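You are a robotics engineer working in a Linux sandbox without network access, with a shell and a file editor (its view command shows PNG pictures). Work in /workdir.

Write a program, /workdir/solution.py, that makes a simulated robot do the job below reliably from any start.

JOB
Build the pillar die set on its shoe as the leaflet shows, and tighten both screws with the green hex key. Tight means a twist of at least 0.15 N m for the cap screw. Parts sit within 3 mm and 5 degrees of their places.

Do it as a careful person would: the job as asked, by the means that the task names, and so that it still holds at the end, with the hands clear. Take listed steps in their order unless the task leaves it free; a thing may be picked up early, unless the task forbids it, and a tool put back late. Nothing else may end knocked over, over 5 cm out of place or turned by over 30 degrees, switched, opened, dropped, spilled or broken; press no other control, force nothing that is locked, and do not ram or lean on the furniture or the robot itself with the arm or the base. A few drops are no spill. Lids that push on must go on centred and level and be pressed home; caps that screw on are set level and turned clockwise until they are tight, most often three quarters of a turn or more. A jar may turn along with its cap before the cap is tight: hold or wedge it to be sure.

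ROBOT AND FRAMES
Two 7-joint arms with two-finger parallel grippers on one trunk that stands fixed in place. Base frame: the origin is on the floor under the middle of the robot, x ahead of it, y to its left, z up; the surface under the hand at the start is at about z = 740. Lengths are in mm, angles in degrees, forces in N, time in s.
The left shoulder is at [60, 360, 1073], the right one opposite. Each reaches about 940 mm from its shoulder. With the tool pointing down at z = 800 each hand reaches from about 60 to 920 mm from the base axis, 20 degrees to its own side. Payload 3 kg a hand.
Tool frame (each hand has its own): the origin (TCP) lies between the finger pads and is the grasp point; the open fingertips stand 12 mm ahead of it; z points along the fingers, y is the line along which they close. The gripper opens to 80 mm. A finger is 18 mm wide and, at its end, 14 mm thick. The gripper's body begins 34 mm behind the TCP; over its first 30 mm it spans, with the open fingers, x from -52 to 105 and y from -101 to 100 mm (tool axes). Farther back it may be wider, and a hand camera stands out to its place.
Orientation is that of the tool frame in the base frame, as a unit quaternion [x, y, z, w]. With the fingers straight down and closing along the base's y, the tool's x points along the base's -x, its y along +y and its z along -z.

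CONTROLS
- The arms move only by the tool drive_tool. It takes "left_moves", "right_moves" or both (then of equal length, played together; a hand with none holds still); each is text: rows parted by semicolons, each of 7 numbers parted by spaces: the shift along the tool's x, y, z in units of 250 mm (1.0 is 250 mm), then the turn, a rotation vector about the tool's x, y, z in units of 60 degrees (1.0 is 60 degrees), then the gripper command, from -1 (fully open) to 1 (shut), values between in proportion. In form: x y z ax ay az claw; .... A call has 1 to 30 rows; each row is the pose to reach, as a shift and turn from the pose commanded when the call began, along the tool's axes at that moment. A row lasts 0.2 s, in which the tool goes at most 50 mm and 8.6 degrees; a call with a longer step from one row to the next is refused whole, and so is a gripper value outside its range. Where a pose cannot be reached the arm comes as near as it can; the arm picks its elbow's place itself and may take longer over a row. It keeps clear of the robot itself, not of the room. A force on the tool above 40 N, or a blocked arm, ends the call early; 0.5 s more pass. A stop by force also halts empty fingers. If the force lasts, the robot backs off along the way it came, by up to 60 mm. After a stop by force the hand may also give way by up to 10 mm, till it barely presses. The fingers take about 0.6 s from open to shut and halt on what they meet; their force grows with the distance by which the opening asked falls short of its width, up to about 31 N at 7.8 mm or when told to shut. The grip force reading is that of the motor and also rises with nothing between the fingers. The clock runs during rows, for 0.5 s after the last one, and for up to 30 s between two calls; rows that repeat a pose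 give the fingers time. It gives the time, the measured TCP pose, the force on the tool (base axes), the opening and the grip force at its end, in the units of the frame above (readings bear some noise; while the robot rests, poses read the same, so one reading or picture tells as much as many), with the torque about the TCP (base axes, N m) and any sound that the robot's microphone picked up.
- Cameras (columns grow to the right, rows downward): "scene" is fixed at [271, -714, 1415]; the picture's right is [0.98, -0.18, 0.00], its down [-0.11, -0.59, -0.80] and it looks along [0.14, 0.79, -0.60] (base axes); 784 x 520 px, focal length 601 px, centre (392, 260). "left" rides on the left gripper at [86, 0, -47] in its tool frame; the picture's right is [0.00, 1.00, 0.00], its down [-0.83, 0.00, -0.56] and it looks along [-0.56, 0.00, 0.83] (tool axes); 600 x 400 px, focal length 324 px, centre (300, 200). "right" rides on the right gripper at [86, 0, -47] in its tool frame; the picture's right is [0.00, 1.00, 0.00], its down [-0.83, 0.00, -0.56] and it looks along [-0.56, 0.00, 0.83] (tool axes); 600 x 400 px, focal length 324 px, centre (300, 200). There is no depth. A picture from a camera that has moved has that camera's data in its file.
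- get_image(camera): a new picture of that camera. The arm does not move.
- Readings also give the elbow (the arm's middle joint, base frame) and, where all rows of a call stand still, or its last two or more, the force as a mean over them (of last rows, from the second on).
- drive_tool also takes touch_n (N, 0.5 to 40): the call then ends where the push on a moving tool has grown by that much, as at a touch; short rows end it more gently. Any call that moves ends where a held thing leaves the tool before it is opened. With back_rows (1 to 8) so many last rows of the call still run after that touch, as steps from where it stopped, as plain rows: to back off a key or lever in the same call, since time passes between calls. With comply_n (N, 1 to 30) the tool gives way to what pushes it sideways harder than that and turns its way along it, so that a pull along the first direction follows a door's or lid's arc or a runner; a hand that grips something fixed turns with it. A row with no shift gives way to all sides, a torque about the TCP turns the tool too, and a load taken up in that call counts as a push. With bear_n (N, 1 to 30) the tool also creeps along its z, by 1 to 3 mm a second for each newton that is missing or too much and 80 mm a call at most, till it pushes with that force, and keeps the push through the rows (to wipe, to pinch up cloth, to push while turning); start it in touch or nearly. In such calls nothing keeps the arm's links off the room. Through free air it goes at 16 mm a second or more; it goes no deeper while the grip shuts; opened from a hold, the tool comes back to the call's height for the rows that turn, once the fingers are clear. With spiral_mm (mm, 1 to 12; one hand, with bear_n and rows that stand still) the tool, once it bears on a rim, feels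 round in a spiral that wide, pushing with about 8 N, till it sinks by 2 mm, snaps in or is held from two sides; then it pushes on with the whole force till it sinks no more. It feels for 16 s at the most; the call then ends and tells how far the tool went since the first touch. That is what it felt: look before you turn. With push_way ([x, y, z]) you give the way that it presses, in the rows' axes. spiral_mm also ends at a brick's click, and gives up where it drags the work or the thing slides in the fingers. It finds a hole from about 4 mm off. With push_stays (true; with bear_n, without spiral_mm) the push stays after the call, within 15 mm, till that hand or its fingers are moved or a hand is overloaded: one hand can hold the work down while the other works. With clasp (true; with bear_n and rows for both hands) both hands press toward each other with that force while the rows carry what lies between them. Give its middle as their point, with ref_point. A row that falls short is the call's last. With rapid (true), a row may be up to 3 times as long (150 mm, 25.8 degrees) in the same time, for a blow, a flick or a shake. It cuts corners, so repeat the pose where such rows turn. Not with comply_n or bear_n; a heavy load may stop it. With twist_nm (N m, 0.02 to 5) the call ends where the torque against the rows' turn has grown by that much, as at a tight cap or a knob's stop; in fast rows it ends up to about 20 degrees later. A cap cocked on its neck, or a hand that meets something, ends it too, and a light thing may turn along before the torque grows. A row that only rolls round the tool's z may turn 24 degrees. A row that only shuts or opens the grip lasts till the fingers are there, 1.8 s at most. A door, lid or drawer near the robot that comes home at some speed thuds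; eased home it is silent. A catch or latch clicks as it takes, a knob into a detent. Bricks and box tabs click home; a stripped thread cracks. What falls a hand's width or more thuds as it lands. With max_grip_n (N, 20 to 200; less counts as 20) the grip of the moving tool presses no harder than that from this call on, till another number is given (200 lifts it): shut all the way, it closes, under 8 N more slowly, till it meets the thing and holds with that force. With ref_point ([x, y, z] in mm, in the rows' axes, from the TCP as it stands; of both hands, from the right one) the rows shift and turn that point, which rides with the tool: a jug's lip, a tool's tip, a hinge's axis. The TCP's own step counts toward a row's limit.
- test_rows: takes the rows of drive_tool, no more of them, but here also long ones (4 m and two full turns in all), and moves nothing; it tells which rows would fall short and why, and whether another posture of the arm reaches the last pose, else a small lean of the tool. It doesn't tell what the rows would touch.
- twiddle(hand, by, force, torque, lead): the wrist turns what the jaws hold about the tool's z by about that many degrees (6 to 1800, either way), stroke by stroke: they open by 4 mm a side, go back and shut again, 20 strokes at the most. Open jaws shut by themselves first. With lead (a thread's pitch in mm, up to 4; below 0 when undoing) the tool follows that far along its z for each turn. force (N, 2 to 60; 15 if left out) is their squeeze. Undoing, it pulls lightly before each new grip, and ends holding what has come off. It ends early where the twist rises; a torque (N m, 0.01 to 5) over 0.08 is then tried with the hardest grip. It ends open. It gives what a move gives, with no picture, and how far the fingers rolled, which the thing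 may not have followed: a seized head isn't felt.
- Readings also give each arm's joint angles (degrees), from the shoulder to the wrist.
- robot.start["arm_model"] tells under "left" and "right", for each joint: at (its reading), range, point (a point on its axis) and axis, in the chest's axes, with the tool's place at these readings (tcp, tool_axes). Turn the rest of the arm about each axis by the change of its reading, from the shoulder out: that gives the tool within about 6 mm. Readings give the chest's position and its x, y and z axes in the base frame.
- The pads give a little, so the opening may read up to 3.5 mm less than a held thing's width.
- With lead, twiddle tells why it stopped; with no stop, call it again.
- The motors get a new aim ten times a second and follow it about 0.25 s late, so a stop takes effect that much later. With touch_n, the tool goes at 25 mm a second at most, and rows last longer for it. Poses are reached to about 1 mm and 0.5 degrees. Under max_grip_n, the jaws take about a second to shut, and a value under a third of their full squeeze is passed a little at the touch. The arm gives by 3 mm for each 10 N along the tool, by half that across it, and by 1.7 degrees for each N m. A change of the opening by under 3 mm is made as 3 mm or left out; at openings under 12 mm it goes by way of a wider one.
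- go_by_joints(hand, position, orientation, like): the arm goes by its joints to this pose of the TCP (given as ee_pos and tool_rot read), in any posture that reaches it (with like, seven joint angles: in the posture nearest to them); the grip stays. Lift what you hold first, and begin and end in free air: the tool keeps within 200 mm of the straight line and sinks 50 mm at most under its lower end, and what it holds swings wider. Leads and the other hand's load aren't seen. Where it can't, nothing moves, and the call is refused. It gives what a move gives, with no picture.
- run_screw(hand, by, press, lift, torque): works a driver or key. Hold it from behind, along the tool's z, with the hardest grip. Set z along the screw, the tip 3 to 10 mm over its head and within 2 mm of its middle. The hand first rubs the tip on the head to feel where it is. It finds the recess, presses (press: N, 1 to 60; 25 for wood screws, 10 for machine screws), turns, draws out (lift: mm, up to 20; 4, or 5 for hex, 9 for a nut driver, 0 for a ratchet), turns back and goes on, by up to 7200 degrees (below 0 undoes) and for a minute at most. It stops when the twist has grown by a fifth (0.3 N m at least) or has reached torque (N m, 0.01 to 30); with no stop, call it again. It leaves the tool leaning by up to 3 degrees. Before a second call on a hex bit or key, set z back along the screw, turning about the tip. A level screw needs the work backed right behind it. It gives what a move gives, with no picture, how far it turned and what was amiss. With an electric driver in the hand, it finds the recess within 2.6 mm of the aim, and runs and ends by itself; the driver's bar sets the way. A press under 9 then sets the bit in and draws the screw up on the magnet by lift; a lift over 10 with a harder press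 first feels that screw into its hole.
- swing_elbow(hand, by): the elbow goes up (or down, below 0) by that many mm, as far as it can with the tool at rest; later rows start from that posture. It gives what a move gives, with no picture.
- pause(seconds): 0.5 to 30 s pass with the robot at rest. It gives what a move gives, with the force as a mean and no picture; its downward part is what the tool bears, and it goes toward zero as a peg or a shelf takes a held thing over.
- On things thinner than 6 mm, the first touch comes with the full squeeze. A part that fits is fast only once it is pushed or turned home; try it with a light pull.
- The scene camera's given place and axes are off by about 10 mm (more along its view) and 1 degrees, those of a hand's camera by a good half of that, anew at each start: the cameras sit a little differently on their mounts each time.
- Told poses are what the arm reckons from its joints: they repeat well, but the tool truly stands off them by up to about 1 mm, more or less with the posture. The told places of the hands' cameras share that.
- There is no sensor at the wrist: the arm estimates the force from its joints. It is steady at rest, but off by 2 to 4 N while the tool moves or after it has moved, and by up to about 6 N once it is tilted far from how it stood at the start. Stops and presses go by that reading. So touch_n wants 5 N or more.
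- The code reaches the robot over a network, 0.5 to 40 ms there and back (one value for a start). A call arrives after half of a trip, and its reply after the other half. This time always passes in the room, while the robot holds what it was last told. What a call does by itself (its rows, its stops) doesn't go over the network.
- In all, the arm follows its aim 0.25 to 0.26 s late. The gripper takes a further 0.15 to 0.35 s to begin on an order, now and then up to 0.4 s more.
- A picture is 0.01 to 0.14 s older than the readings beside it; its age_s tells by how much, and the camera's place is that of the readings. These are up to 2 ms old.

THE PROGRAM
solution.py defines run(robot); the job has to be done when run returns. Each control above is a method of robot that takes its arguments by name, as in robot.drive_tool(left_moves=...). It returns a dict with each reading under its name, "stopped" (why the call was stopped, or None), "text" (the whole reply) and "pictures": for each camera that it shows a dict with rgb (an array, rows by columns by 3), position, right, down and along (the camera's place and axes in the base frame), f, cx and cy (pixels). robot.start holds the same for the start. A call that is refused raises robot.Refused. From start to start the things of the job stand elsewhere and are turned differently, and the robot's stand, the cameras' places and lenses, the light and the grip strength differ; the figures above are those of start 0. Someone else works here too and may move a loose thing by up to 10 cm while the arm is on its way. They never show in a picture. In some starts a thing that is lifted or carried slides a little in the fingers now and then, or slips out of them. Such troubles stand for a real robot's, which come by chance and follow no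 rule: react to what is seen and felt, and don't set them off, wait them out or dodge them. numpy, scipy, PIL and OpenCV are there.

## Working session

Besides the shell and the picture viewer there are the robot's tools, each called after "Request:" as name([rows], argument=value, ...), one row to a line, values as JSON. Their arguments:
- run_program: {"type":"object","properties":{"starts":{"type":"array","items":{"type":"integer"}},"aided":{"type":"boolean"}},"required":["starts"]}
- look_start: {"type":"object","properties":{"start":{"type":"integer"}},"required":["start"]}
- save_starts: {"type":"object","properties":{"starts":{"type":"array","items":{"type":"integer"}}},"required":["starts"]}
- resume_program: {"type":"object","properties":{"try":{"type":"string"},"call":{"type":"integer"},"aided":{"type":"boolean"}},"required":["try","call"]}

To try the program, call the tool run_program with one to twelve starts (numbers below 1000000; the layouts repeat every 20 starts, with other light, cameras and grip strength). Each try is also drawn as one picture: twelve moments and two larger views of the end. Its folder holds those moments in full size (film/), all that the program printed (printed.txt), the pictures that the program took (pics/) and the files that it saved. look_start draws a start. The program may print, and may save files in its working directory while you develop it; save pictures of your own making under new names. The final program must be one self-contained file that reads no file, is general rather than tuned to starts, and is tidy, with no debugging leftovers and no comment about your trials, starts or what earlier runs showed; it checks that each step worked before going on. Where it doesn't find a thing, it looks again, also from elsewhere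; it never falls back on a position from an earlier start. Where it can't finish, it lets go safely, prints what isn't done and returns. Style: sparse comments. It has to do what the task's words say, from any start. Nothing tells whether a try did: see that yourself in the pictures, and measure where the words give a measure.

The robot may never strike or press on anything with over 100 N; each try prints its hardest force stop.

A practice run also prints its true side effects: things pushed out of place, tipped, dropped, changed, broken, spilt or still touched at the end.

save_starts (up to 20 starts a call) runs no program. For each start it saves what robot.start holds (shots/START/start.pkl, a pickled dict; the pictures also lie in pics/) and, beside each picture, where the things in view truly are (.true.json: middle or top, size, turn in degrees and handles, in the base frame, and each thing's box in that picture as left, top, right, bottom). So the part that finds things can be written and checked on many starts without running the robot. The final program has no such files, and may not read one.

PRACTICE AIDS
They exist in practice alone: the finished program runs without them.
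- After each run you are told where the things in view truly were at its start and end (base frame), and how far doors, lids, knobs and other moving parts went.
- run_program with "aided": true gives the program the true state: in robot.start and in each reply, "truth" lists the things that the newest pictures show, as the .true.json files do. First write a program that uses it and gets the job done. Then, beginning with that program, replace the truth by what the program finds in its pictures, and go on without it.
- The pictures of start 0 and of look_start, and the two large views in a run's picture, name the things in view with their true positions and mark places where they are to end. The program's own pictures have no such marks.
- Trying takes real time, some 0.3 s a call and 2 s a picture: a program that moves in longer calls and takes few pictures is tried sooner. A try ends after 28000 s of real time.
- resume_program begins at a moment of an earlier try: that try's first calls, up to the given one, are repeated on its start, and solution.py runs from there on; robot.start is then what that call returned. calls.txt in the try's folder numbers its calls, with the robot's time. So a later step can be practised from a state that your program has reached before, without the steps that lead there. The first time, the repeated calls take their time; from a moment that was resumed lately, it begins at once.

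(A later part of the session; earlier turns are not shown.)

```bash
cd /workdir/dev && cat src/35_arm.py src/40_cell.py
```

```text
# ---------------------------------------------------------------- one arm

class Trouble(Exception):
    """Something went wrong that another try may mend."""


class Lost(Exception):
    """The job can't go on."""


class Arm:
    """Moves one arm and takes its pictures. Poses are in the bench frame, as this arm reckons it."""

    def __init__(self, robot, side):
        self.robot, self.side = robot, side
        self.sign = 1 if side == 'left' else -1
        self.linkage = Linkage(robot.start['arm_model'][side], pose(robot.start['chest position']))
        self.bench = pose([0, 0, TABLE_HEIGHT - TABLE])
        self.claw, self.load, self.parked, self.bound_for, self.aim = -1.0, None, False, [], np.eye(4)
        self.read(robot.start)
        self.home = self.told
        self.told_lens = inv(self.told) @ camera_pose(robot.start['pictures'][side])
        self.lens, self.gain = self.told_lens, np.ones(3)

    def read(self, reply):
        position, rotation, joints, force, self.width = (
            reply[f'{self.side}_{key}'] for key in ('ee_pos', 'tool_rot', 'joint angles', 'force', 'width'))
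        self.told = pose(position, Rotation.from_quat(rotation).as_matrix())
        self.said, self.torque = reply['text'], reply[self.side + '_wrist_torque'][2]  # dev
        self.joints, self.force = np.array(joints), np.array(force) @ self.bench[:3, :3]
        note(self.side, 't', reply['t'], 'at', self.tool[:3, 3], 'F', self.force, 'w', self.width, 'q', self.joints.round(), reply['stopped'] or '')  # dev
        if self.load and (self.width < 2.5 or 'left the tool' in (reply['stopped'] or '')):
            part, self.load = self.load, None
            part.last = self.tool @ part.in_hand
            raise Trouble(f'the {part.kind.name} slipped out')
        return reply

    @property
    def tool(self):
        return inv(self.bench) @ self.told

    def balls(self, joints=None):
        return apply(inv(self.bench), self.linkage.balls(self.joints if joints is None else joints))

    def postures(self, T):
        return self.linkage.postures(self.bench @ T)

    def follow(self, joints, T):
        """The joint angles after a straight move from these to T; None where it can't be made."""
        start = self.linkage.tool_poses(joints)
        twist = twist_between(start, self.bench @ T)
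        count = int(np.linalg.norm(twist[:3]) / 45) + 1
        for k in range(1, count + 1):
            if joints is not None:
                joints = self.linkage.follow(joints, nudged(start, twist * k / count))
        return joints

    def gripper(self):
        return [(HAND, self.tool)] + [(FINGER, self.tool @ F) for F in finger_poses(self.width + 5.5 * bool(self.load))]

    def rows(self, rows, **options):
        text = ';'.join(' '.join(f'{v:.5f}' for v in row) for row in rows)
        try:
            return self.read(self.robot.drive_tool(**{self.side + '_moves': text}, **options))
        except self.robot.Refused as refusal:
            raise Trouble(f'a move was refused: {refusal}') from refusal

    def steadied(self):
        """The tool's pose, with the scatter of its last arrival halved."""
        mm, degrees = gap(self.tool, self.aim)
        return nudged(self.tool, twist_between(self.tool, self.aim) / 2) if mm < 1.2 and degrees < 0.7 else self.tool

    def move(self, goal, step=40.0, **options):
        """Goes straight to the goal in rows of step mm; gives the reason where it was stopped."""
        while True:
            here, self.aim = self.steadied(), goal
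            d = twist_between(np.eye(4), inv(here) @ goal)
            d[3:] = np.degrees(d[3:])
            n = int(np.ceil(max(np.linalg.norm(d[:3]) / step, np.linalg.norm(d[3:]) / 8, 1)))
            shares = np.arange(1, min(n, 29) + 1) / n
            rows = [[*d[:3] * s / 250, *d[3:] * s / 60, self.claw] for s in [*shares, shares[-1]]]
            stopped = self.rows(rows, **options)['stopped']
            if stopped or n < 30 or gap(self.tool, goal)[0] > np.linalg.norm(d[:3]) - step:
                return stopped

    def shift(self, d, step=40.0, **options):
        return self.move(shifted(self.tool, d), step, **options)

    def roll(self, degrees, step, pivot, **options):
        """Rolls the tool about its z through the pivot. Long rows are allowed only while the TCP hardly moves."""
        step = min(step, max(np.degrees(1.7 / max(np.hypot(*pivot[:2]), 1)), 8.4))
        n = int(max(np.ceil(abs(degrees) / step), 1))
        rows = [[0, 0, 0, 0, 0, degrees * k / n / 60, self.claw] for k in range(1, min(n, 30) + 1)]
        stopped = self.rows(rows, ref_point=pivot.tolist(), **options)['stopped']
        return stopped if stopped or n <= 30 else self.roll(degrees * (n - 30) / n, step, pivot, **options)

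    def feel_for_hole(self, force, radius):
        self.rows([[0] * 6 + [self.claw]] * 2, bear_n=force, spiral_mm=radius, push_way=(-self.tool[2, :3]).tolist())

    def go(self, goal, joints):
        T = self.bench @ goal
        return self.read(self.robot.go_by_joints(
            hand=self.side, position=T[:3, 3].tolist(), like=np.asarray(joints).tolist(),
            orientation=Rotation.from_matrix(T[:3, :3]).as_quat().tolist()))['stopped']

    def jaws(self, width, **options):
        self.claw = float(np.clip(1 - width / 40, -1, 1))
        self.rows([[0] * 6 + [self.claw]], **options)

    def rest(self, seconds=0.5):
        self.read(self.robot.pause(seconds=seconds))

    def view(self, screens=()):
        self.rest()
        picture = self.robot.get_image(camera=self.side)['pictures'][self.side]
        self.told = pose(self.told[:3, 3], (camera_pose(picture) @ inv(self.told_lens))[:3, :3])
        view = View(picture, self.tool @ self.lens, self.gripper()[1:] + list(screens))
        view.arm, view.told = self, self.told
        keep(view, picture)  # dev
        return view

    def aimed(self, target, distance, yaw, pitch):
        """The tool pose that puts the target in the middle of the picture."""
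        R = turn(Z, yaw) @ turn(Y, pitch) @ DOWN
        return shifted(R, target - apply(R @ self.lens, distance * Z))
# ---------------------------------------------------------------- both arms in the room

def raised(T, level):
    return shifted(T, max(level - T[2, 3], 0) * Z)


def between(a, b):
    return np.linspace(a, b, int(np.abs(a - b).max() / 2.5) + 2)


class Cell:
    """Moves the arms clear of each other and of what is on the table."""

    def __init__(self, robot):
        self.robot = robot
        self.arms = Arm(robot, 'left'), Arm(robot, 'right')
        self.mishaps = []
        self.relief = Relief([(Shape(block(2000, 2000, TABLE, 130), step=500), np.eye(4))])

    def other(self, arm):
        return self.arms[arm is self.arms[0]]

    def nearer(self, point):
        return self.arms[int(apply(self.arms[0].bench, point)[1] < 0)]

    def spacing(self, arm, joints):
        other = self.other(arm)
        theirs = other.balls(np.array([other.joints, *other.bound_for]))
        apart = np.linalg.norm(arm.balls(joints)[..., None, None, :] - theirs, axis=-1)
        return (apart - arm.linkage.ball_radius[:, None, None] - other.linkage.ball_radius).min((-1, -2, -3))

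    def links_clear(self, arm, joints):
        links = np.flatnonzero((arm.linkage.ball_link >= 4) & (arm.linkage.ball_link <= 6))
        return self.relief.headroom(arm.balls(joints)[..., links, :] - np.outer(arm.linkage.ball_radius[links], 0.8 * Z), 30) > 0

    def posture(self, arm, T, beside=False, moving=1.0):
        """The easiest joint angles for that pose and their cost; beside keeps off the other arm as it stands."""
        q = arm.postures(T)
        cost = arm.linkage.strain(q) + moving * np.abs(q - arm.joints).max(1, initial=0) / 150
        q, cost = q[np.argsort(cost)[:16]], np.sort(cost)[:16]
        if len(q):
            cost = np.where(self.links_clear(arm, q), cost, np.inf)
            if beside:
                cost = np.where(self.spacing(arm, q) > 20, cost, np.inf)
        return (q[cost.argmin()], cost.min()) if len(q) and cost.min() < 100 else (None, np.inf)

    def misgivings(self, arm, T):
        """A cost for tool poses like those at which something has gone wrong."""
        return sum(3 * np.exp(-np.sum(np.divide(gap(T, bad), (15, 25)) ** 2)) for which, bad in self.mishaps if which is arm)

    def path_clear(self, arm, path):
        points = np.vstack([HAND_SKIN[::5]] + [apply(F, FINGER.corners) for F in finger_poses(arm.width)]
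                           + ([apply(arm.load.in_hand, arm.load.kind.skin[::3])] if arm.load else []))
        tools = inv(arm.bench) @ arm.linkage.tool_poses(path)
        points = points @ tools[:, :3, :3].transpose(0, 2, 1) + tools[:, None, :3, 3]
        return self.relief.headroom(points, 20).min() > 18 and self.links_clear(arm, path).all()

    def route(self, arm, goal, joints):
        for level in (-np.inf, *range(80, 440, 25)):
            start, end = raised(arm.tool, level), raised(goal, level)
            first, last = arm.follow(arm.joints, start), arm.follow(joints, end)
            if first is not None and last is not None and self.path_clear(arm, between(first, last)):
                whole = np.vstack([between(arm.joints, first), between(first, last), between(last, joints)])
                return start, end, last, self.spacing(arm, whole).min()

    def travel(self, arm, goal, joints=None, remedies=None):
        """Takes the tool through free air to above the goal, and down to it. Where there is no way, it tries the remedies in turn."""
        joints = self.posture(arm, goal)[0] if joints is None else joints
        remedies = (self.make_way, self.unwind) if remedies is None else remedies
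        if joints is not None and (route := self.route(arm, goal, joints)):
            start, end, last, spacing = route
            note('travel', arm.side, goal[:3, 3], 'level', start[2, 3].round(), end[2, 3].round(), 'spacing', spacing.round(), joints.round())  # dev
            if spacing < 10:
                self.make_way(arm)
            arm.parked = False
            with contextlib.suppress(self.robot.Refused):
                if gap(arm.tool, start)[0] > 2 and arm.move(start) or arm.go(end, last) or gap(arm.tool, goal)[0] > 2 and arm.move(goal, 30):
                    arm.shift(40 * Z)
                    raise Trouble(f'the {arm.side} arm was stopped on its way')
                return
        note('NO WAY', arm.side, arm.joints, goal[:3, 3], joints, len(remedies))  # dev
        if joints is None or not remedies:
            raise Trouble(f'the {arm.side} arm has no way there')
        remedies[0](arm)
        self.travel(arm, goal, joints, remedies[1:])

    def make_way(self, arm):
        self.park(self.other(arm))

    def unwind(self, arm):
        """Goes up and then straight out to the arm's own side, which lets the elbow come back to its place."""
        if not arm.move(raised(arm.tool, 260)):
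            arm.move(inv(arm.bench) @ shifted(DOWN, [500, 520 * arm.sign, 1080]))

    def park(self, arm):
        if not arm.parked:
            arm.parked = True
            self.travel(arm, inv(arm.bench) @ shifted(DOWN, [400, 560 * arm.sign, 1080]), remedies=[self.unwind])
            arm.parked = True

    def withdraw(self):
        for arm in self.arms:
            with contextlib.suppress(Trouble):
                self.travel(arm, inv(arm.bench) @ arm.home)

    def vantages(self, arm, points, distances, earlier, things, pitches, partner):
        """Poses from which the arm's camera sees the points, unlike the earlier views; the best first."""
        target, options = points.mean(0), []
        for distance, yaw, pitch in itertools.product(distances, range(-180, 180, 20), pitches):
            T = arm.aimed(target, distance, yaw, pitch)
            camera = T @ arm.lens
            if self.relief.headroom(apply(T, np.vstack([HAND_SKIN[::5], [[0, -54, 12], [0, 54, 12]]])), 20) < 20:
                continue
            joints, cost = self.posture(arm, T, beside=bool(partner))
            if joints is not None:
                hidden = np.zeros(len(points), bool)
                for shape, place in things:
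                    hidden |= shape.hides(apply(inv(place), camera[:3, 3]), apply(inv(place), points))
                cost += 12 * hidden.mean() + 0.3 * (pitch < 0) + (distance - distances[0]) / 30
                cost += sum(4 * np.exp(-(angle(v.eye - target, camera[:3, 3] - target) / 28) ** 2)
                            + 2 * np.exp(-(gap(v.camera, camera)[1] / 55) ** 2) for v in earlier)
                if partner:
                    cost += 7 * np.exp(-(camera[:3, 2] @ partner.tool[:3, 1] / 0.55) ** 2)
                options.append((cost, T, joints))
        return sorted(options, key=first)

    def look(self, arm, points, distances, earlier=(), things=(), pitches=(0, 16, 32), partner=None):
        """A list of one view of the points, or of none. A partner stays where it is, and is seen across its jaws."""
        for _, T, joints in self.vantages(arm, points, distances, earlier, things, pitches, partner)[:10]:
            route = self.route(arm, T, joints)
            if route is None or partner and route[3] < 10:
                continue
            try:
                self.travel(arm, T, joints, [] if partner else [self.make_way])
            except Trouble:
                continue
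            return [arm.view(self.other(arm).gripper())]
        return []
```

```bash
cd /workdir/dev && cat src/42_board.py src/44_scene.py
```

```text
# ---------------------------------------------------------------- finding the board, calibrating the cameras

def board_in(view):
    """The board's pose in a view from high above, or None."""
    cell, n = 4, 150
    x, y = np.mgrid[-n:n + 1, -n:n + 1] * cell
    points = np.stack([x, y, 0 * x], -1) + view.on_level(view.centre, 0)
    rgb = np.log(view.sample(view.rgb, view.project(points)[0]) + 8)
    seen = view.shows(points.reshape(-1, 3)).reshape(x.shape)
    blue = rgb[..., 2] - rgb[..., 0]
    blue = np.clip(blue - np.mean(np.percentile(blue[seen], [15, 92])), -0.3, 0.3).astype(np.float32) * seen
    guesses = []
    for yaw in range(-90, 90, 3):
        local = np.abs(apply(turn(Z, -yaw), np.stack([x, y, 0 * x], -1)[55:-55, 55:-55])[..., :2]) - BOARD_HALF
        inside, around = local.max(-1) < 0, np.abs(local.max(-1) - 20) < 20
        response = cv2.filter2D(blue, -1, (inside / inside.sum() - around / around.sum()).astype(np.float32))
        guesses.append((response.max(), yaw, points.reshape(-1, 3)[response.argmax()]))
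    _, yaw, middle = max(guesses, key=lambda guess: guess[0])
    fits = [fit_landmark(view, shifted(turn(Z, yaw + flip), middle))[0] for flip in (0, 180)]
    best = max(fits, key=lambda T: support(LANDMARK, T, [view]))
    note('board', yaw, middle, best[:3, 3], [support(LANDMARK, T, [view]) for T in fits])  # dev
    if support(LANDMARK, best, [view]) > 0.4:
        return shifted(turn(Z, heading(best[:3, 0])), best[:3, 3] * [1, 1, 0])


def fit_landmark(view, T):
    fits = (fit(LANDMARK, slide(LANDMARK, T, view, 30), [view], stiffness(20, 3), reaches=(10, 8, 6, 5, 4, 3, 3, 2, 2)),
            fit(LANDMARK, T, [view], stiffness(20, 3), reaches=(3, 3, 2, 2, 2)))
    return max(fits, key=lambda found: support(LANDMARK, found[0], [view]))


def find_board(cell):
    for arm, x, y in zip(itertools.cycle(cell.arms), (540, 540, 680, 680, 480, 480), (20, -80, 200, -250, 300, -350)):
        cell.park(cell.other(arm))
        for view in cell.look(arm, np.array([[x, y, 0.0]]), [520], pitches=(24, 32)):
            board = board_in(view)
            if board is not None:
                for each in cell.arms:
                    each.bench = each.bench @ board
                return view
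    raise Lost('the board was not found')


def calibrate(arm, views):
    """Finds where the arm's camera truly sits and where the board lies, and corrects the views."""
    fits = [(v, *fit_landmark(v, np.eye(4))) for v in views]
    fits = [(v.told, inv(v.camera) @ T, H) for v, T, H in fits if support(LANDMARK, T, [v]) > 0.45]
    if len(fits) < 3:
        return False
    weights = [np.linalg.cholesky(np.linalg.inv(np.linalg.inv(H + 1e-9 * np.eye(6)) + np.linalg.inv(stiffness(0.3, 0.05)))).T
               for _, _, H in fits]

    def unpack(x):
        return arm.told_lens @ nudged(np.eye(4), x[:6]), nudged(arm.bench, x[6:])

    def misses(x):
        lens, bench = unpack(x)
        each = [W @ twist_between(np.eye(4), inv(bench) @ told @ lens @ seen) for (told, seen, _), W in zip(fits, weights)]
        return np.r_[np.ravel(each), (bench[2, 3] - TABLE_HEIGHT + TABLE) / 0.4, np.degrees(bench[:2, 2]) / 0.3,
                     x[:3] / 8, np.degrees(x[3:6])]

    result = least_squares(misses, np.zeros(12), x_scale=np.repeat([1, 0.01, 1, 0.01], 3), loss='soft_l1', f_scale=2)
    arm.lens, arm.bench = unpack(result.x)
    note('calibrated', arm.side, len(fits), 'of', len(views), result.x[:6] * [1, 1, 1, 57.3, 57.3, 57.3], 'bench', arm.bench[:3, 3], Rotation.from_matrix(arm.bench[:3, :3]).as_rotvec(degrees=True), 'rms', np.sqrt(np.mean(result.fun ** 2)).round(2))  # dev
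    for v in views:
        v.relocate()
    return True
# ---------------------------------------------------------------- what is known of the table

RACKS = Shape(*BOARD.solids[1:], step=4)
RACK_SEATS = {DOWEL: [pose([RACK_X, y, 23.5]) for y in (143, 177)], PILLAR: [pose([RACK_X, y, 57]) for y in (217, 262)],
              KEY: [shifted(turn(Z, 90), [RACK_X, KEY_Y, 66])]}


def leaflet_in(search):
    """The leaflet's pose, by the white edge on which it stands."""
    x, y = np.mgrid[100:460:4, -520:521:4]
    total, count = search.mean('white', np.stack([x, y, 0 * x + TABLE], -1), search.views)
    white, guesses = (total / (count + 0.3)).astype(np.float32), []
    u, v = np.mgrid[-160:161:4, -240:241:4]
    for yaw in range(-36, 37, 2):
        behind, along, _ = apply(turn(Z, -yaw), np.stack([u, v, 0 * u], -1)).transpose(2, 0, 1)
        edge = np.sign(behind) * (np.abs(behind) < 20) * (np.abs(along) < 210)
        response = cv2.filter2D(white, -1, (2 * edge / np.abs(edge).sum()).astype(np.float32), borderType=cv2.BORDER_CONSTANT) * (x > 140)
        guesses.append((response.max(), shifted(turn(Z, yaw), [x.flat[response.argmax()] - 6, y.flat[response.argmax()], TABLE])))
    contrast, foot = max(guesses, key=first)
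    note('leaflet', contrast, foot[:3, 3], heading(foot[:3, 0]))  # dev
    return [(LEAFLET, foot @ turn(Y, 30))] if contrast > 0.25 else []


class Scene:
    """Keeps track of the parts, and looks for those whose place isn't known."""

    def __init__(self, cell):
        self.cell = cell
        self.shoe = pose([*SHOE_AT, 0])
        self.leaflet = []
        self.parts = [Part(kind) for kind in (KEY, PILLAR, PILLAR, DOWEL, DOWEL, TOP_PLATE, SPRING, SPRING, BRIDGE, BUSH, BUSH,
                                              SHANK_PLATE, DIE_PLATE, PUNCH, SCREW, SCREW, BUTTON)]
        self.key = self.parts[0]

    def assembly(self, without=None):
        return [(SHOE, self.shoe)] + [(p.kind.shape, p.pose) for p in self.parts if p.fitted and p is not without]

    def loose(self, without=None):
        return [(p.kind.shape, p.pose) for p in self.parts if p.pose is not None and not p.fitted and p is not without]

    def things(self, without=None):
        return [(RACKS, np.eye(4)), (NEST, np.eye(4))] + self.leaflet + self.assembly(without) + self.loose(without)

    def guides(self, step):
        return [p for p in self.parts if p.fitted and p.kind is step.guide and (not p.kind.round or p.pose[1, 3] * step.y >= 0)]

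    def relief(self, without=None):
        return Relief([(BOARD, np.eye(4))] + self.things(without))

    def update(self):
        self.cell.relief = self.relief()

    def refit(self, views, newcomers=(), sinking=None):
        """Fits the assembly's parts and some new bodies (shape, pose, prior) to the views; gives the new bodies' poses."""
        fitted = [p for p in self.parts if p.fitted]
        free = [(p.kind.shape, p.pose, stiffness([0.5, 0.5, 0.6 if p is sinking else 0.1], 1 if p.kind.round else 0.5))
                for p in fitted]
        fixed = [(SHOE, self.shoe), (BOARD, np.eye(4))]
        poses = adjust(views, [*newcomers, *free], fixed, [(NEST, np.eye(4))] + self.loose(), (4, 3, 2, 2, 2))
        note('   refit', [(p.kind.name[-6:], round(gap(p.pose, T)[0], 1), round(gap(p.pose, T)[1], 1)) for p, T in zip(fitted, poses[len(newcomers):]) if max(gap(p.pose, T)) > 0.7])  # dev
        sketch(views, [(b[0], T) for b, T in zip([*newcomers, *free], poses)] + fixed)  # dev
        for part, T in zip(fitted, poses[len(newcomers):]):
            part.pose = T
        return poses[:len(newcomers)]

    def verify(self, part, views):
        if support(part.kind.shape, part.pose, views, self.assembly(part)) < 0.45:
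            part.fitted = False
            raise Lost(f'the {part.kind.name} has left its place')

    def forget(self, part):
        part.last, part.pose = part.pose, None
        part.fitted = part.sought = part.missed = False
        self.update()

    def search(self, views, part):
        return Search(views, self.things(part), self.relief(part))

    def survey(self, arm, calibrating=False):
        """Pictures of the arm's half of the table."""
        self.cell.park(self.cell.other(arm))
        views = []
        for distance in (290, 350, 420):
            for pitch in (32, 0, 8, -8, 16) if calibrating else (16,):
                views += self.cell.look(arm, np.array([[-10.0, 0, 10]]), [distance], views, pitches=(pitch,))
            if not calibrating or calibrate(arm, views):
                break
        else:
            raise Lost(f'the {arm.side} camera could not be calibrated')
        outer = []
        for x, y in ((-100, 140), (70, 150), (60, 280), (-100, 280)):
            outer += self.cell.look(arm, np.array([[x, y * arm.sign, 10.0]]), [310], outer)
        if calibrating:
            calibrate(arm, views + outer)
            balance(arm, views + outer)
        return views + outer

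    def set_up(self):
        overview = find_board(self.cell)
        views = self.survey(self.cell.arms[0], True) + self.survey(self.cell.arms[1], True)
        overview.relocate()
        self.leaflet = leaflet_in(Search(views + [overview], self.things(), None))
        self.shoe = fit(SHOE, self.shoe, views, stiffness([2, 2, 0.01], [0.01, 0.01, 1]), [(NEST, np.eye(4))], (3, 2, 2))[0]
        for part in self.parts:
            merit, T = self.spot(part, views)
            part.pose = T if merit > LIKELY else None
        self.update()

    def spot(self, part, views, middle=(0, 0), reach=(270, 420), hint=None):
        """Looks for a loose part in the views, first where it should be; gives the merit and the pose of the best find."""
        search = self.search(views, part)
        taken = [p.pose for p in self.parts if p is not part and p.pose is not None]
        for seat in RACK_SEATS.get(part.kind, ()):
            if all(gap(seat, T)[0] > 8 for T in taken) and (np.abs(seat[:2, 3] - middle) <= reach).all():
                merit, T = search.seated(part.kind, seat)
                if merit > LIKELY:
                    note('racked', part.kind.name, round(merit, 2), T[:3, 3], angle(T[:3, 2], Z).round(1))  # dev
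                    return merit, T
        merit, T = search.find(part.kind, middle, reach, [] if hint is None else [hint])
        note('spot', part.kind.name, round(merit, 2), None if T is None else (T[:3, 3], angle(T[:3, 2], Z).round(1)), [v.index for v in views])  # dev
        return merit, T

    def close_views(self, point, distance, count):
        arm = self.cell.nearer(point)
        points, views = point + 12 * np.vstack([np.eye(3), -np.eye(3)[:2]]), []
        for _ in range(count):
            views += self.cell.look(arm, points, [distance], views, self.things())
        return views

    def rounds(self, last):
        """Ever wider looks for a part that was last seen there: the views, the middle of their ground and its reach."""
        views, near = [], np.zeros(2) if last is None else last[:2, 3]
        if last is not None:
            views = self.close_views(np.r_[near, 10], 300, 3)
            yield views, near, (180, 180)
        for arm in sorted(self.cell.arms, key=lambda arm: -arm.sign * near[1]):
            views = views + self.survey(arm)
            yield views, (0, 0), (270, 420)
        for x, y in ((-120, 430), (100, 430), (-120, -430), (100, -430), (190, 0), (-170, 0), (0, 580), (0, -580)):
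            yield self.close_views(np.array([x, y, 0.0]), 330, 2), (x, y), (200, 200)

    def hunt(self, part):
        """Looks for a part till it is sure of it. One that was only missed in a view counts as still there if it is nowhere else."""
        part.sought, best = True, (LIKELY, None)
        for views, middle, reach in self.rounds(part.last):
            self.review(views)
            merit, T = self.spot(part, views, middle, reach, part.last)
            if DOUBTFUL < merit < SURE:
                merit, T = self.spot(part, self.close_views(T[:3, 3], 210, 3), T[:2, 3], (24, 24), T)
            best = max(best, (merit, T), key=first)
            if merit > CLEAR:
                break
        part.missed &= best[1] is None
        part.pose = part.last if part.missed else best[1]
        self.update()

    def review(self, views, without=None):
        """Forgets the loose parts that the views should show and don't; tells whether there were any."""
        gone = [p for p in self.parts if p.pose is not None and not (p.fitted or p.missed or p is without)
                and Search(views, self.things(p), None).absent(p.kind, p.pose)]
        for part in gone:
            note('absent', part.kind.name, part.pose[:3, 3], [v.index for v in views])  # dev
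            self.forget(part)
            part.missed = True
        return bool(gone)

    def loose_ones(self, kind):
        """The unfitted parts of a kind, after a look for all parts whose places aren't known."""
        while lost := [p for p in self.parts if p.pose is None and not p.sought]:
            self.hunt(lost[0])
        spare = [p for p in self.parts if p.kind is kind and not p.fitted]
        if all(p.pose is None for p in spare):
            self.hunt(spare[0])
        if all(p.pose is None for p in spare):
            raise Lost(f'the {kind.name} was not found')
        return [p for p in spare if p.pose is not None]
```

```bash
cd /workdir/dev && cat src/46_plan.py src/48_steps.py
```

```text
# ---------------------------------------------------------------- choosing grips

ACROSS, ALONG, AXIAL = turn(Z, 90) @ DOWN, DOWN, turn(X, 90) @ DOWN

# Where the pads may take a part: the way they close, the middle between them, the width, a cost.
SITES = {
    DOWEL: [(ALONG, z * Z, 10, 0) for z in (17, 11, 0)],
    PILLAR: [(ALONG, z * Z, 16, 0) for z in (46, 34, 18, 0)],
    DIE_PLATE: [(ACROSS, y * Y, 52, abs(y) / 12) for y in (0, -16, 16)] + [(AXIAL, 18 * X, 12, 3)],
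    BUTTON: [(ALONG, z * Z, 21.6, 0) for z in (6, 0)] + [(AXIAL, 0 * Z, 20, 3)],
    BRIDGE: [(ACROSS, [0, y, 5.6], 28, abs(y) / 20) for y in (0, -14, 14, -27, 27)] + [(ALONG, 5.6 * Z, 76, 1.5)]
            + [(ALONG, -3 * Z, 73.5, 2)] + [(AXIAL, y * Y, 18, 3) for y in (-27, 27)],
    SPRING: [(ALONG, z * Z, 30, 0) for z in (19, 12, 0)] + [(AXIAL, 0 * Z, 50, 3)],
    BUSH: [(ALONG, z * Z, 23.6, 0) for z in (10, 4)] + [(ALONG, -12.5 * Z, 30.5, 1.5), (AXIAL, 0 * Z, 30, 3)],
    TOP_PLATE: [(ACROSS, y * Y, 52, abs(y) / 8) for y in (0, -16, 16)] + [(AXIAL, 18 * X, 14, 3)],
    PUNCH: [(ALONG, 18.2 * Z, 17.8, 0), (ALONG, 0 * Z, 11.6, 0.5), (ALONG, -8 * Z, 11.6, 1), (AXIAL, 0 * Z, 45, 3)],
    SHANK_PLATE: [(ACROSS, [0, y, -12], 30, abs(y) / 14) for y in (0, -20, 20)] + [(ALONG, -12 * Z, 76, 2.5)]
                 + [(way, 9 * Z, 20, 1.5) for way in (ACROSS, ALONG)],
    SCREW: [(ALONG, 10 * Z, 12.9, 0), (ALONG, -6 * Z, 7.2, 2), (AXIAL, 0 * Z, 28, 3)],
    KEY: [(ACROSS, 42.4 * Z, 16, 0), (ALONG, 42.4 * Z, 70, 1), (ALONG, 8 * Z, 6.4, 2)],
}
OFFSETS = (0, 2), (0, 6.5), (0, 9), (0, 12.5), (0, 14), (-5, 5), (5, 5), (-6, 8), (6, 8), (-7, 10), (7, 10)
PAD = np.array([(x, 0, z) for x in np.arange(-8.5, 9) for z in np.arange(-7.5, 12)])
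FINGERTIPS = FINGER_SKIN[FINGER_SKIN[:, 2] > -35]


@dataclass
class Grip:
    """The tool's pose in the part's frame. The jaws may come down aside of it and push the part over as they close."""
    tool: np.ndarray
    width: float
    cost: float
    aside: float = 0


@dataclass
class Reach:
    """A way for an arm to stand at a part: the tool's pose, the part's, the joints, and how far the jaws may open."""
    cost: float
    tool: np.ndarray = None
    part: np.ndarray = None
    joints: np.ndarray = None
    opening: float = 0


@dataclass
class Plan:
    cost: float
    arm: Arm = None
    grip: Grip = None
    pick: Reach = None
    place: Reach = None


def fingers_at(width):
    return np.vstack([apply(F, FINGERTIPS) for F in finger_poses(width)])


def spread(poses, points):
    return points @ poses[:, :3, :3].transpose(0, 2, 1) + poses[:, None, :3, 3]


@functools.cache
def grips(kind):
    found = []
    for way, point, width, cost in SITES[kind]:
        for roll, (x, z) in itertools.product(range(-180, 180, 6), OFFSETS):
            T = shifted(way, point) @ turn(Y, roll) @ pose([-x, 0, -z])
            distances = np.max([kind.shape.distance(apply(T, PAD + side * width / 2 * Y)) for side in (-1, 1)], axis=0)
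            touch = PAD[distances < max(distances.min(), 0) + 0.12]
            span = np.linalg.norm(np.ptp(touch, axis=0)) if distances.min() < 0.8 else 0
            if (span > 5.5 and kind.shape.distance(apply(T, fingers_at(width))).min() > -0.6
                    and kind.shape.distance(apply(T, HAND_SKIN[HAND_SKIN[:, 2] > -115])).min() > 4):
                lever = np.linalg.norm(apply(T, touch.mean(0)) - kind.weight_at)
                depth = np.minimum(9 - np.abs(touch[:, 0]), 12 - touch[:, 2]).max()
                found.append(Grip(T, width, cost + 14 / span + 4 / depth - 0.5 + abs(touch[:, 0].mean()) / 8 + 0.2 * lever / span))
    return found + [Grip(g.tool, g.width, g.cost + 2, aside) for g in found for aside in (-7, 7) if not kind.round and g.width < 56]


def pinches(kind, place):
    """Grips on any two opposite sides of a part as it lies; they serve to get it out of a tight place."""
    points, found = apply(place, skin(kind.shape, max(kind.shape.radius / 14, 1.2))), []
    low, high = points[:, 2].min(), points[:, 2].max()
    for yaw, tilt in itertools.product(range(0, 180, 10), (0, -12, 12, -26, 26)):
        R = turn(Z, yaw) @ turn(Y, tilt) @ DOWN
        for x, tips in itertools.product(np.linspace(-1, 1, 19) * (kind.shape.radius + 2), np.arange(high - 4, max(low, high - 20), -1.5)):
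            T = shifted(R, np.r_[place[:2, 3] + x * unit(R[:2, 0]), tips + 12 * -R[2, 2] + 9 * abs(R[2, 0])])
            local = apply(inv(T), points)
            outside = np.maximum(np.abs(local[:, 0]) - 9, local[:, 2] - 12)
            held = local[outside < -1]
            width = np.ptp(held[:, 1]) if len(held) > 20 else 0
            if 5 < width < 72 and np.ptp(local[outside < 1, 1]) < width + 1.2:
                a, b = held[held[:, 1] < held[:, 1].min() + 0.6], held[held[:, 1] > held[:, 1].max() - 0.6]
                skew = np.maximum(np.maximum(a.min(0) - b.max(0), b.min(0) - a.max(0)), 0)[::2].max() / width
                middle = (a.mean(0) + b.mean(0)) / 2
                lever = np.linalg.norm(apply(T, middle)[:2] - apply(place, kind.weight_at)[:2])
                cost = 2 + 10 * skew + lever / 8 + 6 / max(12 - middle[2], 1) + 4 / max(9 - abs(middle[0]), 1)
                found += [Grip(inv(place) @ T @ pose(middle * Y) @ turn(Z, flip), width, cost) for flip in (0, 180) if skew < 0.25]
    return found


def tilt_cost(tools):
    tilt, slant = np.degrees(np.arccos(np.clip(-tools[..., 2, 2], -1, 1))), np.degrees(np.arcsin(np.abs(tools[..., 2, 1]).clip(0, 1)))
    return np.where((tilt < 62) & (slant < 32), (tilt / 36) ** 2 + (slant / 20) ** 2, np.inf)


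def crowding(relief, tools, width, aside):
    """For each tool pose, a cost for how little room the gripper has there, and the jaws' opening."""
    costs, openings = np.full((2, len(tools)), np.inf), np.zeros(len(tools))
    left = np.flatnonzero(relief.headroom(spread(tools, fingers_at(width)), 1) > 1.2)
    for penalty, play, beside in ((3.5, 2.5, 1), (1.2, 4, 2), (0, 7, 4)):
        opening = min(width + 2 * (play + abs(aside)), 80)
        left = left[relief.headroom(spread(tools[left], fingers_at(opening)), beside) > 1.2]
        costs[0, left], openings[left] = penalty, opening
    left = np.flatnonzero(openings)
    for penalty, beside, above in ((3.5, 4, 1.6), (1.2, 8, 4), (0, 11, 6)):
        left = left[relief.headroom(spread(tools[left], HAND_SKIN), beside) > above]
        costs[1, left] = penalty
    return 0.7 * costs.max(0) + 0.3 * costs.sum(0), openings


def reaches(cell, arms, relief, places, extra, grip, weight, bound, aside=0):
    """For each arm the cheapest way to hold the grip with the part at one of the places."""
    tools = places @ grip.tool @ pose(aside * Y)
    cost = extra + weight * tilt_cost(tools)
    some = np.flatnonzero(cost < bound)
    penalty, openings = crowding(relief, tools[some], grip.width, aside)
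    cost, best = cost[some] + penalty, {arm: Reach(bound) for arm in arms}
    for k, arm in itertools.product(np.argsort(cost)[:40], arms):
        if cost[k] + 0.3 < best[arm].cost:
            joints, strain = cell.posture(arm, tools[some[k]], moving=0.3)
            total = cost[k] + strain + cell.misgivings(arm, tools[some[k]])
            if total < best[arm].cost and (lifted := arm.follow(joints, raised(tools[some[k]], 200))) is not None:
                total += max(arm.linkage.strain(lifted).clip(max=12) - 4, 0)
                best[arm] = min(best[arm], Reach(total, tools[some[k]], places[some[k]], joints, openings[k]), key=lambda reach: reach.cost)
    return best


def plan_move(cell, relief, starts, choice, places, extra, bound, weight=1.3, spared=None):
    """The cheapest grip that takes a part from one of the starts to one of the places, each of which has an extra cost."""
    floors = [(g.cost + tilt_cost(starts @ g.tool).min(), (extra + weight * tilt_cost(places @ g.tool)).min(), g) for g in choice]
    best, idle = Plan(bound), [arm for arm in cell.arms if arm.load is None and arm is not spared]
    for to_pick, to_place, grip in sorted(floors, key=lambda floor: floor[0] + floor[1]):
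        if to_pick + to_place + 0.8 > best.cost:
            break
        picks = reaches(cell, idle, relief, starts, grip.cost, grip, 1, best.cost - to_place - 0.4, grip.aside)
        arms = [arm for arm in idle if picks[arm].tool is not None]
        if arms:
            for arm, place in reaches(cell, arms, relief, places, extra, grip, weight, best.cost - min(picks[a].cost for a in arms)).items():
                if place.tool is not None and picks[arm].cost + place.cost < best.cost:
                    best = Plan(picks[arm].cost + place.cost, arm, grip, picks[arm], place)
    return best if best.arm else None


def free_spots(relief, near, count=5):
    """Level places on the board with the most room round them."""
    flat = (relief.height == 0).astype(np.uint8)
    room = cv2.distanceTransform((relief.height <= 0).astype(np.uint8), cv2.DIST_L2, 5)
    x, y = np.mgrid[:flat.shape[0], :flat.shape[1]] + relief.ORIGIN[:, None, None]
    worth = (np.minimum(room, 70) - np.hypot(x - near[0], y - near[1]) / 25) * (cv2.distanceTransform(flat, cv2.DIST_L2, 5) > 42)
    spots = []
    while len(spots) < count and worth.max() > 0:
        spots.append(np.array([x.flat[worth.argmax()], y.flat[worth.argmax()], 0.0]))
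        worth[np.hypot(x - spots[-1][0], y - spots[-1][1]) < 35] = 0
    return spots


def grounded(kind, T):
    return pose(-Z * (kind.shape.corners @ T[2, :3]).min(), T[:3, :3])


def leaning(kind, rest):
    """Turns in which the part may be let go so that it comes to that rest, with their costs."""
    corners = apply(rest, kind.shape.corners)
    foot = corners[corners[:, 2] < corners[:, 2].min() + 0.3] - apply(rest, kind.weight_at)
    sides = (Y, foot[:, 0].max()), (-Y, -foot[:, 0].min()), (X, -foot[:, 1].min()), (-X, foot[:, 1].max())
    return [(rest, 0)] + [(turn(axis, lean) @ rest, lean / 8) for axis, side in sides for lean in (6, 12, 18)
                          if lean <= 0.45 * np.degrees(np.arctan2(side, -foot[0, 2]))]
# ---------------------------------------------------------------- the leaflet's steps

@dataclass(eq=False)
class Step:
    """A part goes into or over its guide. Entry and seat are heights of its centre; it may be let go up to drop above the seat."""
    kind: Kind
    guide: Kind
    y: float
    entry: float
    seat: float
    drop: float
    part: Part = None
    socket: float = 0
    tight: bool = False

    def __str__(self):
        return self.kind.name + (' on the left' if self.y > 0 else ' on the right' if self.y < 0 else '')


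def leaflet_steps():
    rows = ((DOWEL, None, DOWEL_Y, 44.5, 30.5, 6), (DIE_PLATE, DOWEL, 0, 59, 28, 6), (BUTTON, DIE_PLATE, 0, 44, 32, 6),
            (BRIDGE, DOWEL, 0, 62, 43, 6), (PILLAR, None, PILLAR_Y, 78, 59, 6), (SPRING, PILLAR, PILLAR_Y, 140, 47, 40),
            (BUSH, PILLAR, PILLAR_Y, 130, 87, 24), (TOP_PLATE, PILLAR, 0, 122, 85, 6), (PUNCH, TOP_PLATE, 0, 114.5, 78.5, 22),
            (SHANK_PLATE, TOP_PLATE, 0, 119.5, 111, 3), (SCREW, SHANK_PLATE, DOWEL_Y, 120, 105, 6))
    return [Step(kind, guide, side, *heights) for kind, guide, y, *heights in rows for side in sorted({y, -y}, reverse=True)]


HOLDER = Step(KEY, None, 0, 85, 66, 3)

# Costs: of the worst fitting that is tried, of a place from which a part can't be fitted, of the worst move at all.
DEAR, NO_NEARER, HOPELESS = 14, 24, 38
PUSH_GAP = 4


def at_height(T, z):
    return shifted(T, T[:3, 2] * (z - T[2, 3]) / T[2, 2])


def way_in(scene, step, z):
    """The part's pose, by its guides as they were measured, when its centre is at that height."""
    if step.kind is KEY:
        return at_height(RACK_SEATS[KEY][0], z)
    guides = [p.pose for p in scene.guides(step)] or [scene.shoe]
    if step.guide is None or not step.guide.round:
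        along = guides[0][:3, 1] * np.sign(guides[0][1, 1])
        return at_height(pose(guides[0][:3, 3] + step.y * along, swing(Y, along * [1, 1, 0])[:3, :3]), z)
    if len(guides) == 1:
        return at_height(pose(guides[0][:3, 3], swing(Z, guides[0][:3, 2])[:3, :3]), z)
    a, b = sorted((at_height(T, z + step.kind.bottom)[:3, 3] for T in guides), key=lambda p: p[1])
    return at_height(shifted(swing(Y, b - a), (a + b) / 2), z)


def plan_fitting(scene, step, relief, starts, bound):
    drops = np.linspace(0, step.drop, int(step.drop / 4) + 2)
    turns = [S for S in step.kind.symmetries() if S[2, 2] > 0]
    places = np.array([way_in(scene, step, step.seat + drop) @ S for drop in drops for S in turns])
    extra = np.repeat(drops * (0.05 + 0.9 / step.drop), len(turns))
    return plan_move(scene.cell, relief, alike(step.kind, starts), grips(step.kind), places, extra, bound)


def alike(kind, poses):
    return (np.reshape(poses, (-1, 1, 4, 4)) @ kind.symmetries()).reshape(-1, 4, 4)


def onward_costs(scene, step, relief, places):
    """What it would cost to fit the part from each of the places; inf where it has no room."""
    room = relief.headroom(spread(places, step.kind.skin), 8) > -0.5
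    costs = np.where(room, NO_NEARER, np.inf)
    plan = room.any() and plan_fitting(scene, step, relief, places[room][::5], DEAR)
    for k in np.flatnonzero(room) if plan else ():
        pick = reaches(scene.cell, [plan.arm], relief, alike(step.kind, places[k]), plan.grip.cost, plan.grip, 1, DEAR - plan.place.cost)
        if pick[plan.arm].tool is not None:
            costs[k] = pick[plan.arm].cost + plan.place.cost
    return costs


def plan_setting_down(scene, step, part, bound):
    """A move to a free place on the board from which the part is easier to fit. Its cost includes the fitting."""
    relief, kind, places, extra = scene.relief(part), part.kind, [], []
    frames = np.array([shifted(turn(Z, yaw), spot) for spot in free_spots(relief, part.pose[:3, 3]) for yaw in range(0, 360, 30)])
    start, present = max(itertools.product(alike(kind, part.pose), kind.rests), key=lambda pair: pair[0][2, :3] @ pair[1][2, :3])
    for rest in kind.rests if len(frames) else ():
        if rest is present or kind.steady(rest):
            onward = onward_costs(scene, step, relief, frames @ grounded(kind, rest))
            as_it_lies = [(rest @ swing(start[2, :3], rest[2, :3]), 2.5)] if rest is present else []
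            for T, cost in leaning(kind, rest) + as_it_lies:
                places.append(frames @ grounded(kind, T))
                extra.append(onward + cost + np.arange(len(frames)) / 100)
    if places:
        places, extra = np.concatenate(places), np.concatenate(extra)
        plan = plan_move(scene.cell, relief, alike(kind, start), grips(kind), places, extra, bound, 1)
        bound = plan.cost - 2 if plan else bound
        pinch = bound > DEAR and kind is not TOP_PLATE
        return pinch and plan_move(scene.cell, relief, start[None], pinches(kind, start), places, extra, bound, 1) or plan


def plan_getting_rid(scene, arm):
    """Where the arm can put down what it holds: at rest if the grip allows, else as it is held."""
    part, relief = arm.load, scene.cell.relief
    frames = np.array([shifted(turn(Z, yaw), spot) for spot in free_spots(relief, arm.tool[:3, 3]) for yaw in range(0, 360, 30)])
    turns = [(rest @ S, 0) for rest in part.kind.rests if part.kind.steady(rest) for S in part.kind.symmetries(30)]
    turns.append((arm.tool @ part.in_hand, 8))
    places = np.concatenate([frames @ shifted(grounded(part.kind, T), 2 * Z) for T, _ in turns]) if len(frames) else np.zeros((0, 4, 4))
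    grip, extra = Grip(inv(part.in_hand), arm.width, 0), np.repeat([cost for _, cost in turns], len(frames))
    place = reaches(scene.cell, [arm], relief, places, extra, grip, 1, 30)[arm]
    return None if place.tool is None else Plan(place.cost, arm, grip, None, place)


def grip_costs(kind, relief, T, shifts):
    """For each shift of a part, the cost of the easiest grip on it from straight above."""
    costs, offsets = np.full(len(shifts), float(DEAR)), np.array([pose(d) - pose() for d in shifts])
    for grip in (grip for grip in grips(kind) if not grip.aside):
        tools = T @ kind.symmetries(30) @ grip.tool
        for tool in tools[tools[:, 2, 2] < -0.997]:
            some = costs > grip.cost
            costs[some] = np.minimum(costs[some], grip.cost + crowding(relief, tool + offsets[some], grip.width, 0)[0])
    return costs


def push_starts(relief, points, middle, stroke):
    """The best tool poses from which the shut jaws slide the points by that stroke."""
    way, tips, strokes, options = turn(Z, heading(stroke)), fingers_at(0), np.outer(np.linspace(0, 1, 8), stroke), []
    local = apply(inv(way), points - middle * [1, 1, 0])
    for yaw, tilt, aside in itertools.product(range(0, 360, 15), (0, -9, 9), (0, -8, 8)):
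        R = turn(Z, yaw) @ turn(Y, tilt) @ DOWN
        ends = apply(R, tips[tips[:, 2] > -9])
        ahead = local[np.abs(local[:, 1] - aside) < ends[:, 1].max() - 2]
        T = shifted(way @ shifted(R, [ahead[:, 0].min(initial=0) - PUSH_GAP - ends[:, 0].max(), aside, 0]), middle * [1, 1, 0])
        T = shifted(T, Z * max(2 - relief.headroom(apply(T, tips) + strokes[:, None], 2).min(), local[:, 2].min() + 14 - T[2, 3]))
        met = np.mean(ahead[:, 2] > T[2, 3] + ends[:, 2].min() + 2) if len(ahead) else 0
        if met > 0.35 and relief.headroom(apply(T, HAND_SKIN) + strokes[:, None], 8).min() > 5:
            options.append((abs(tilt) / 10 + abs(aside) / 8 + abs(np.sin(np.radians(2 * yaw))) - 3 * met, T))
    return [T for _, T in sorted(options, key=first)[:6]]


def plan_push(scene, part):
    """A stroke of the shut jaws that slides a part with no room round it to a better place: the arm, its start, the shift."""
    relief, points = scene.relief(part), apply(part.pose, skin(part.kind.shape, 2.5))
    middle = apply(part.pose, part.kind.weight_at)
    strokes = np.array([length * turn(Z, heading(part.pose[:3, 1]) + yaw)[:3, 0]
                        for yaw in range(0, 360, 15) for length in (8, 11, 14, 17, 20, 24, 30, 42, 55)])
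    room = cv2.distanceTransform((relief.height < points[:, 2].max()).astype(np.uint8), cv2.DIST_L2, 5)
    costs = grip_costs(part.kind, relief, part.pose, strokes)
    costs -= np.minimum(room[tuple((middle[:2] + strokes[:, :2] - relief.ORIGIN).astype(int).T)], 70) / 15
    costs += 3 * (relief.at(middle + strokes, -10) < relief.at(middle) - 3)
    if not part.kind.round:
        costs += 5 * np.abs(np.sin(np.radians(2 * (heading(strokes.T) - heading(part.pose[:3, 1])))))
    for stroke in strokes[np.argsort(costs)]:
        if relief.headroom(points + np.outer(np.linspace(0, 1, 8), stroke)[:, None], -2).min() > -2.5:
            for T in push_starts(relief, points, middle, stroke):
                strain, arm = min(((scene.cell.posture(arm, T)[1], arm) for arm in scene.cell.arms), key=first)
                if strain < 6:
                    return arm, T, stroke


def plan_step(scene, step, parts):
    """Which of the parts to take and how, and whether that move fits it or only sets it down."""
    best, bound = None, DEAR
    for part in parts:
        plan = plan_fitting(scene, step, scene.relief(part), part.pose, bound)
        if plan:
            best, bound = (part, plan, True), plan.cost
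    bound = bound - 1.5 if best else HOPELESS
    for part in parts if bound > 6 else ():
        plan = plan_setting_down(scene, step, part, bound)
        if plan:
            best, bound = (part, plan, False), plan.cost
    return best
```

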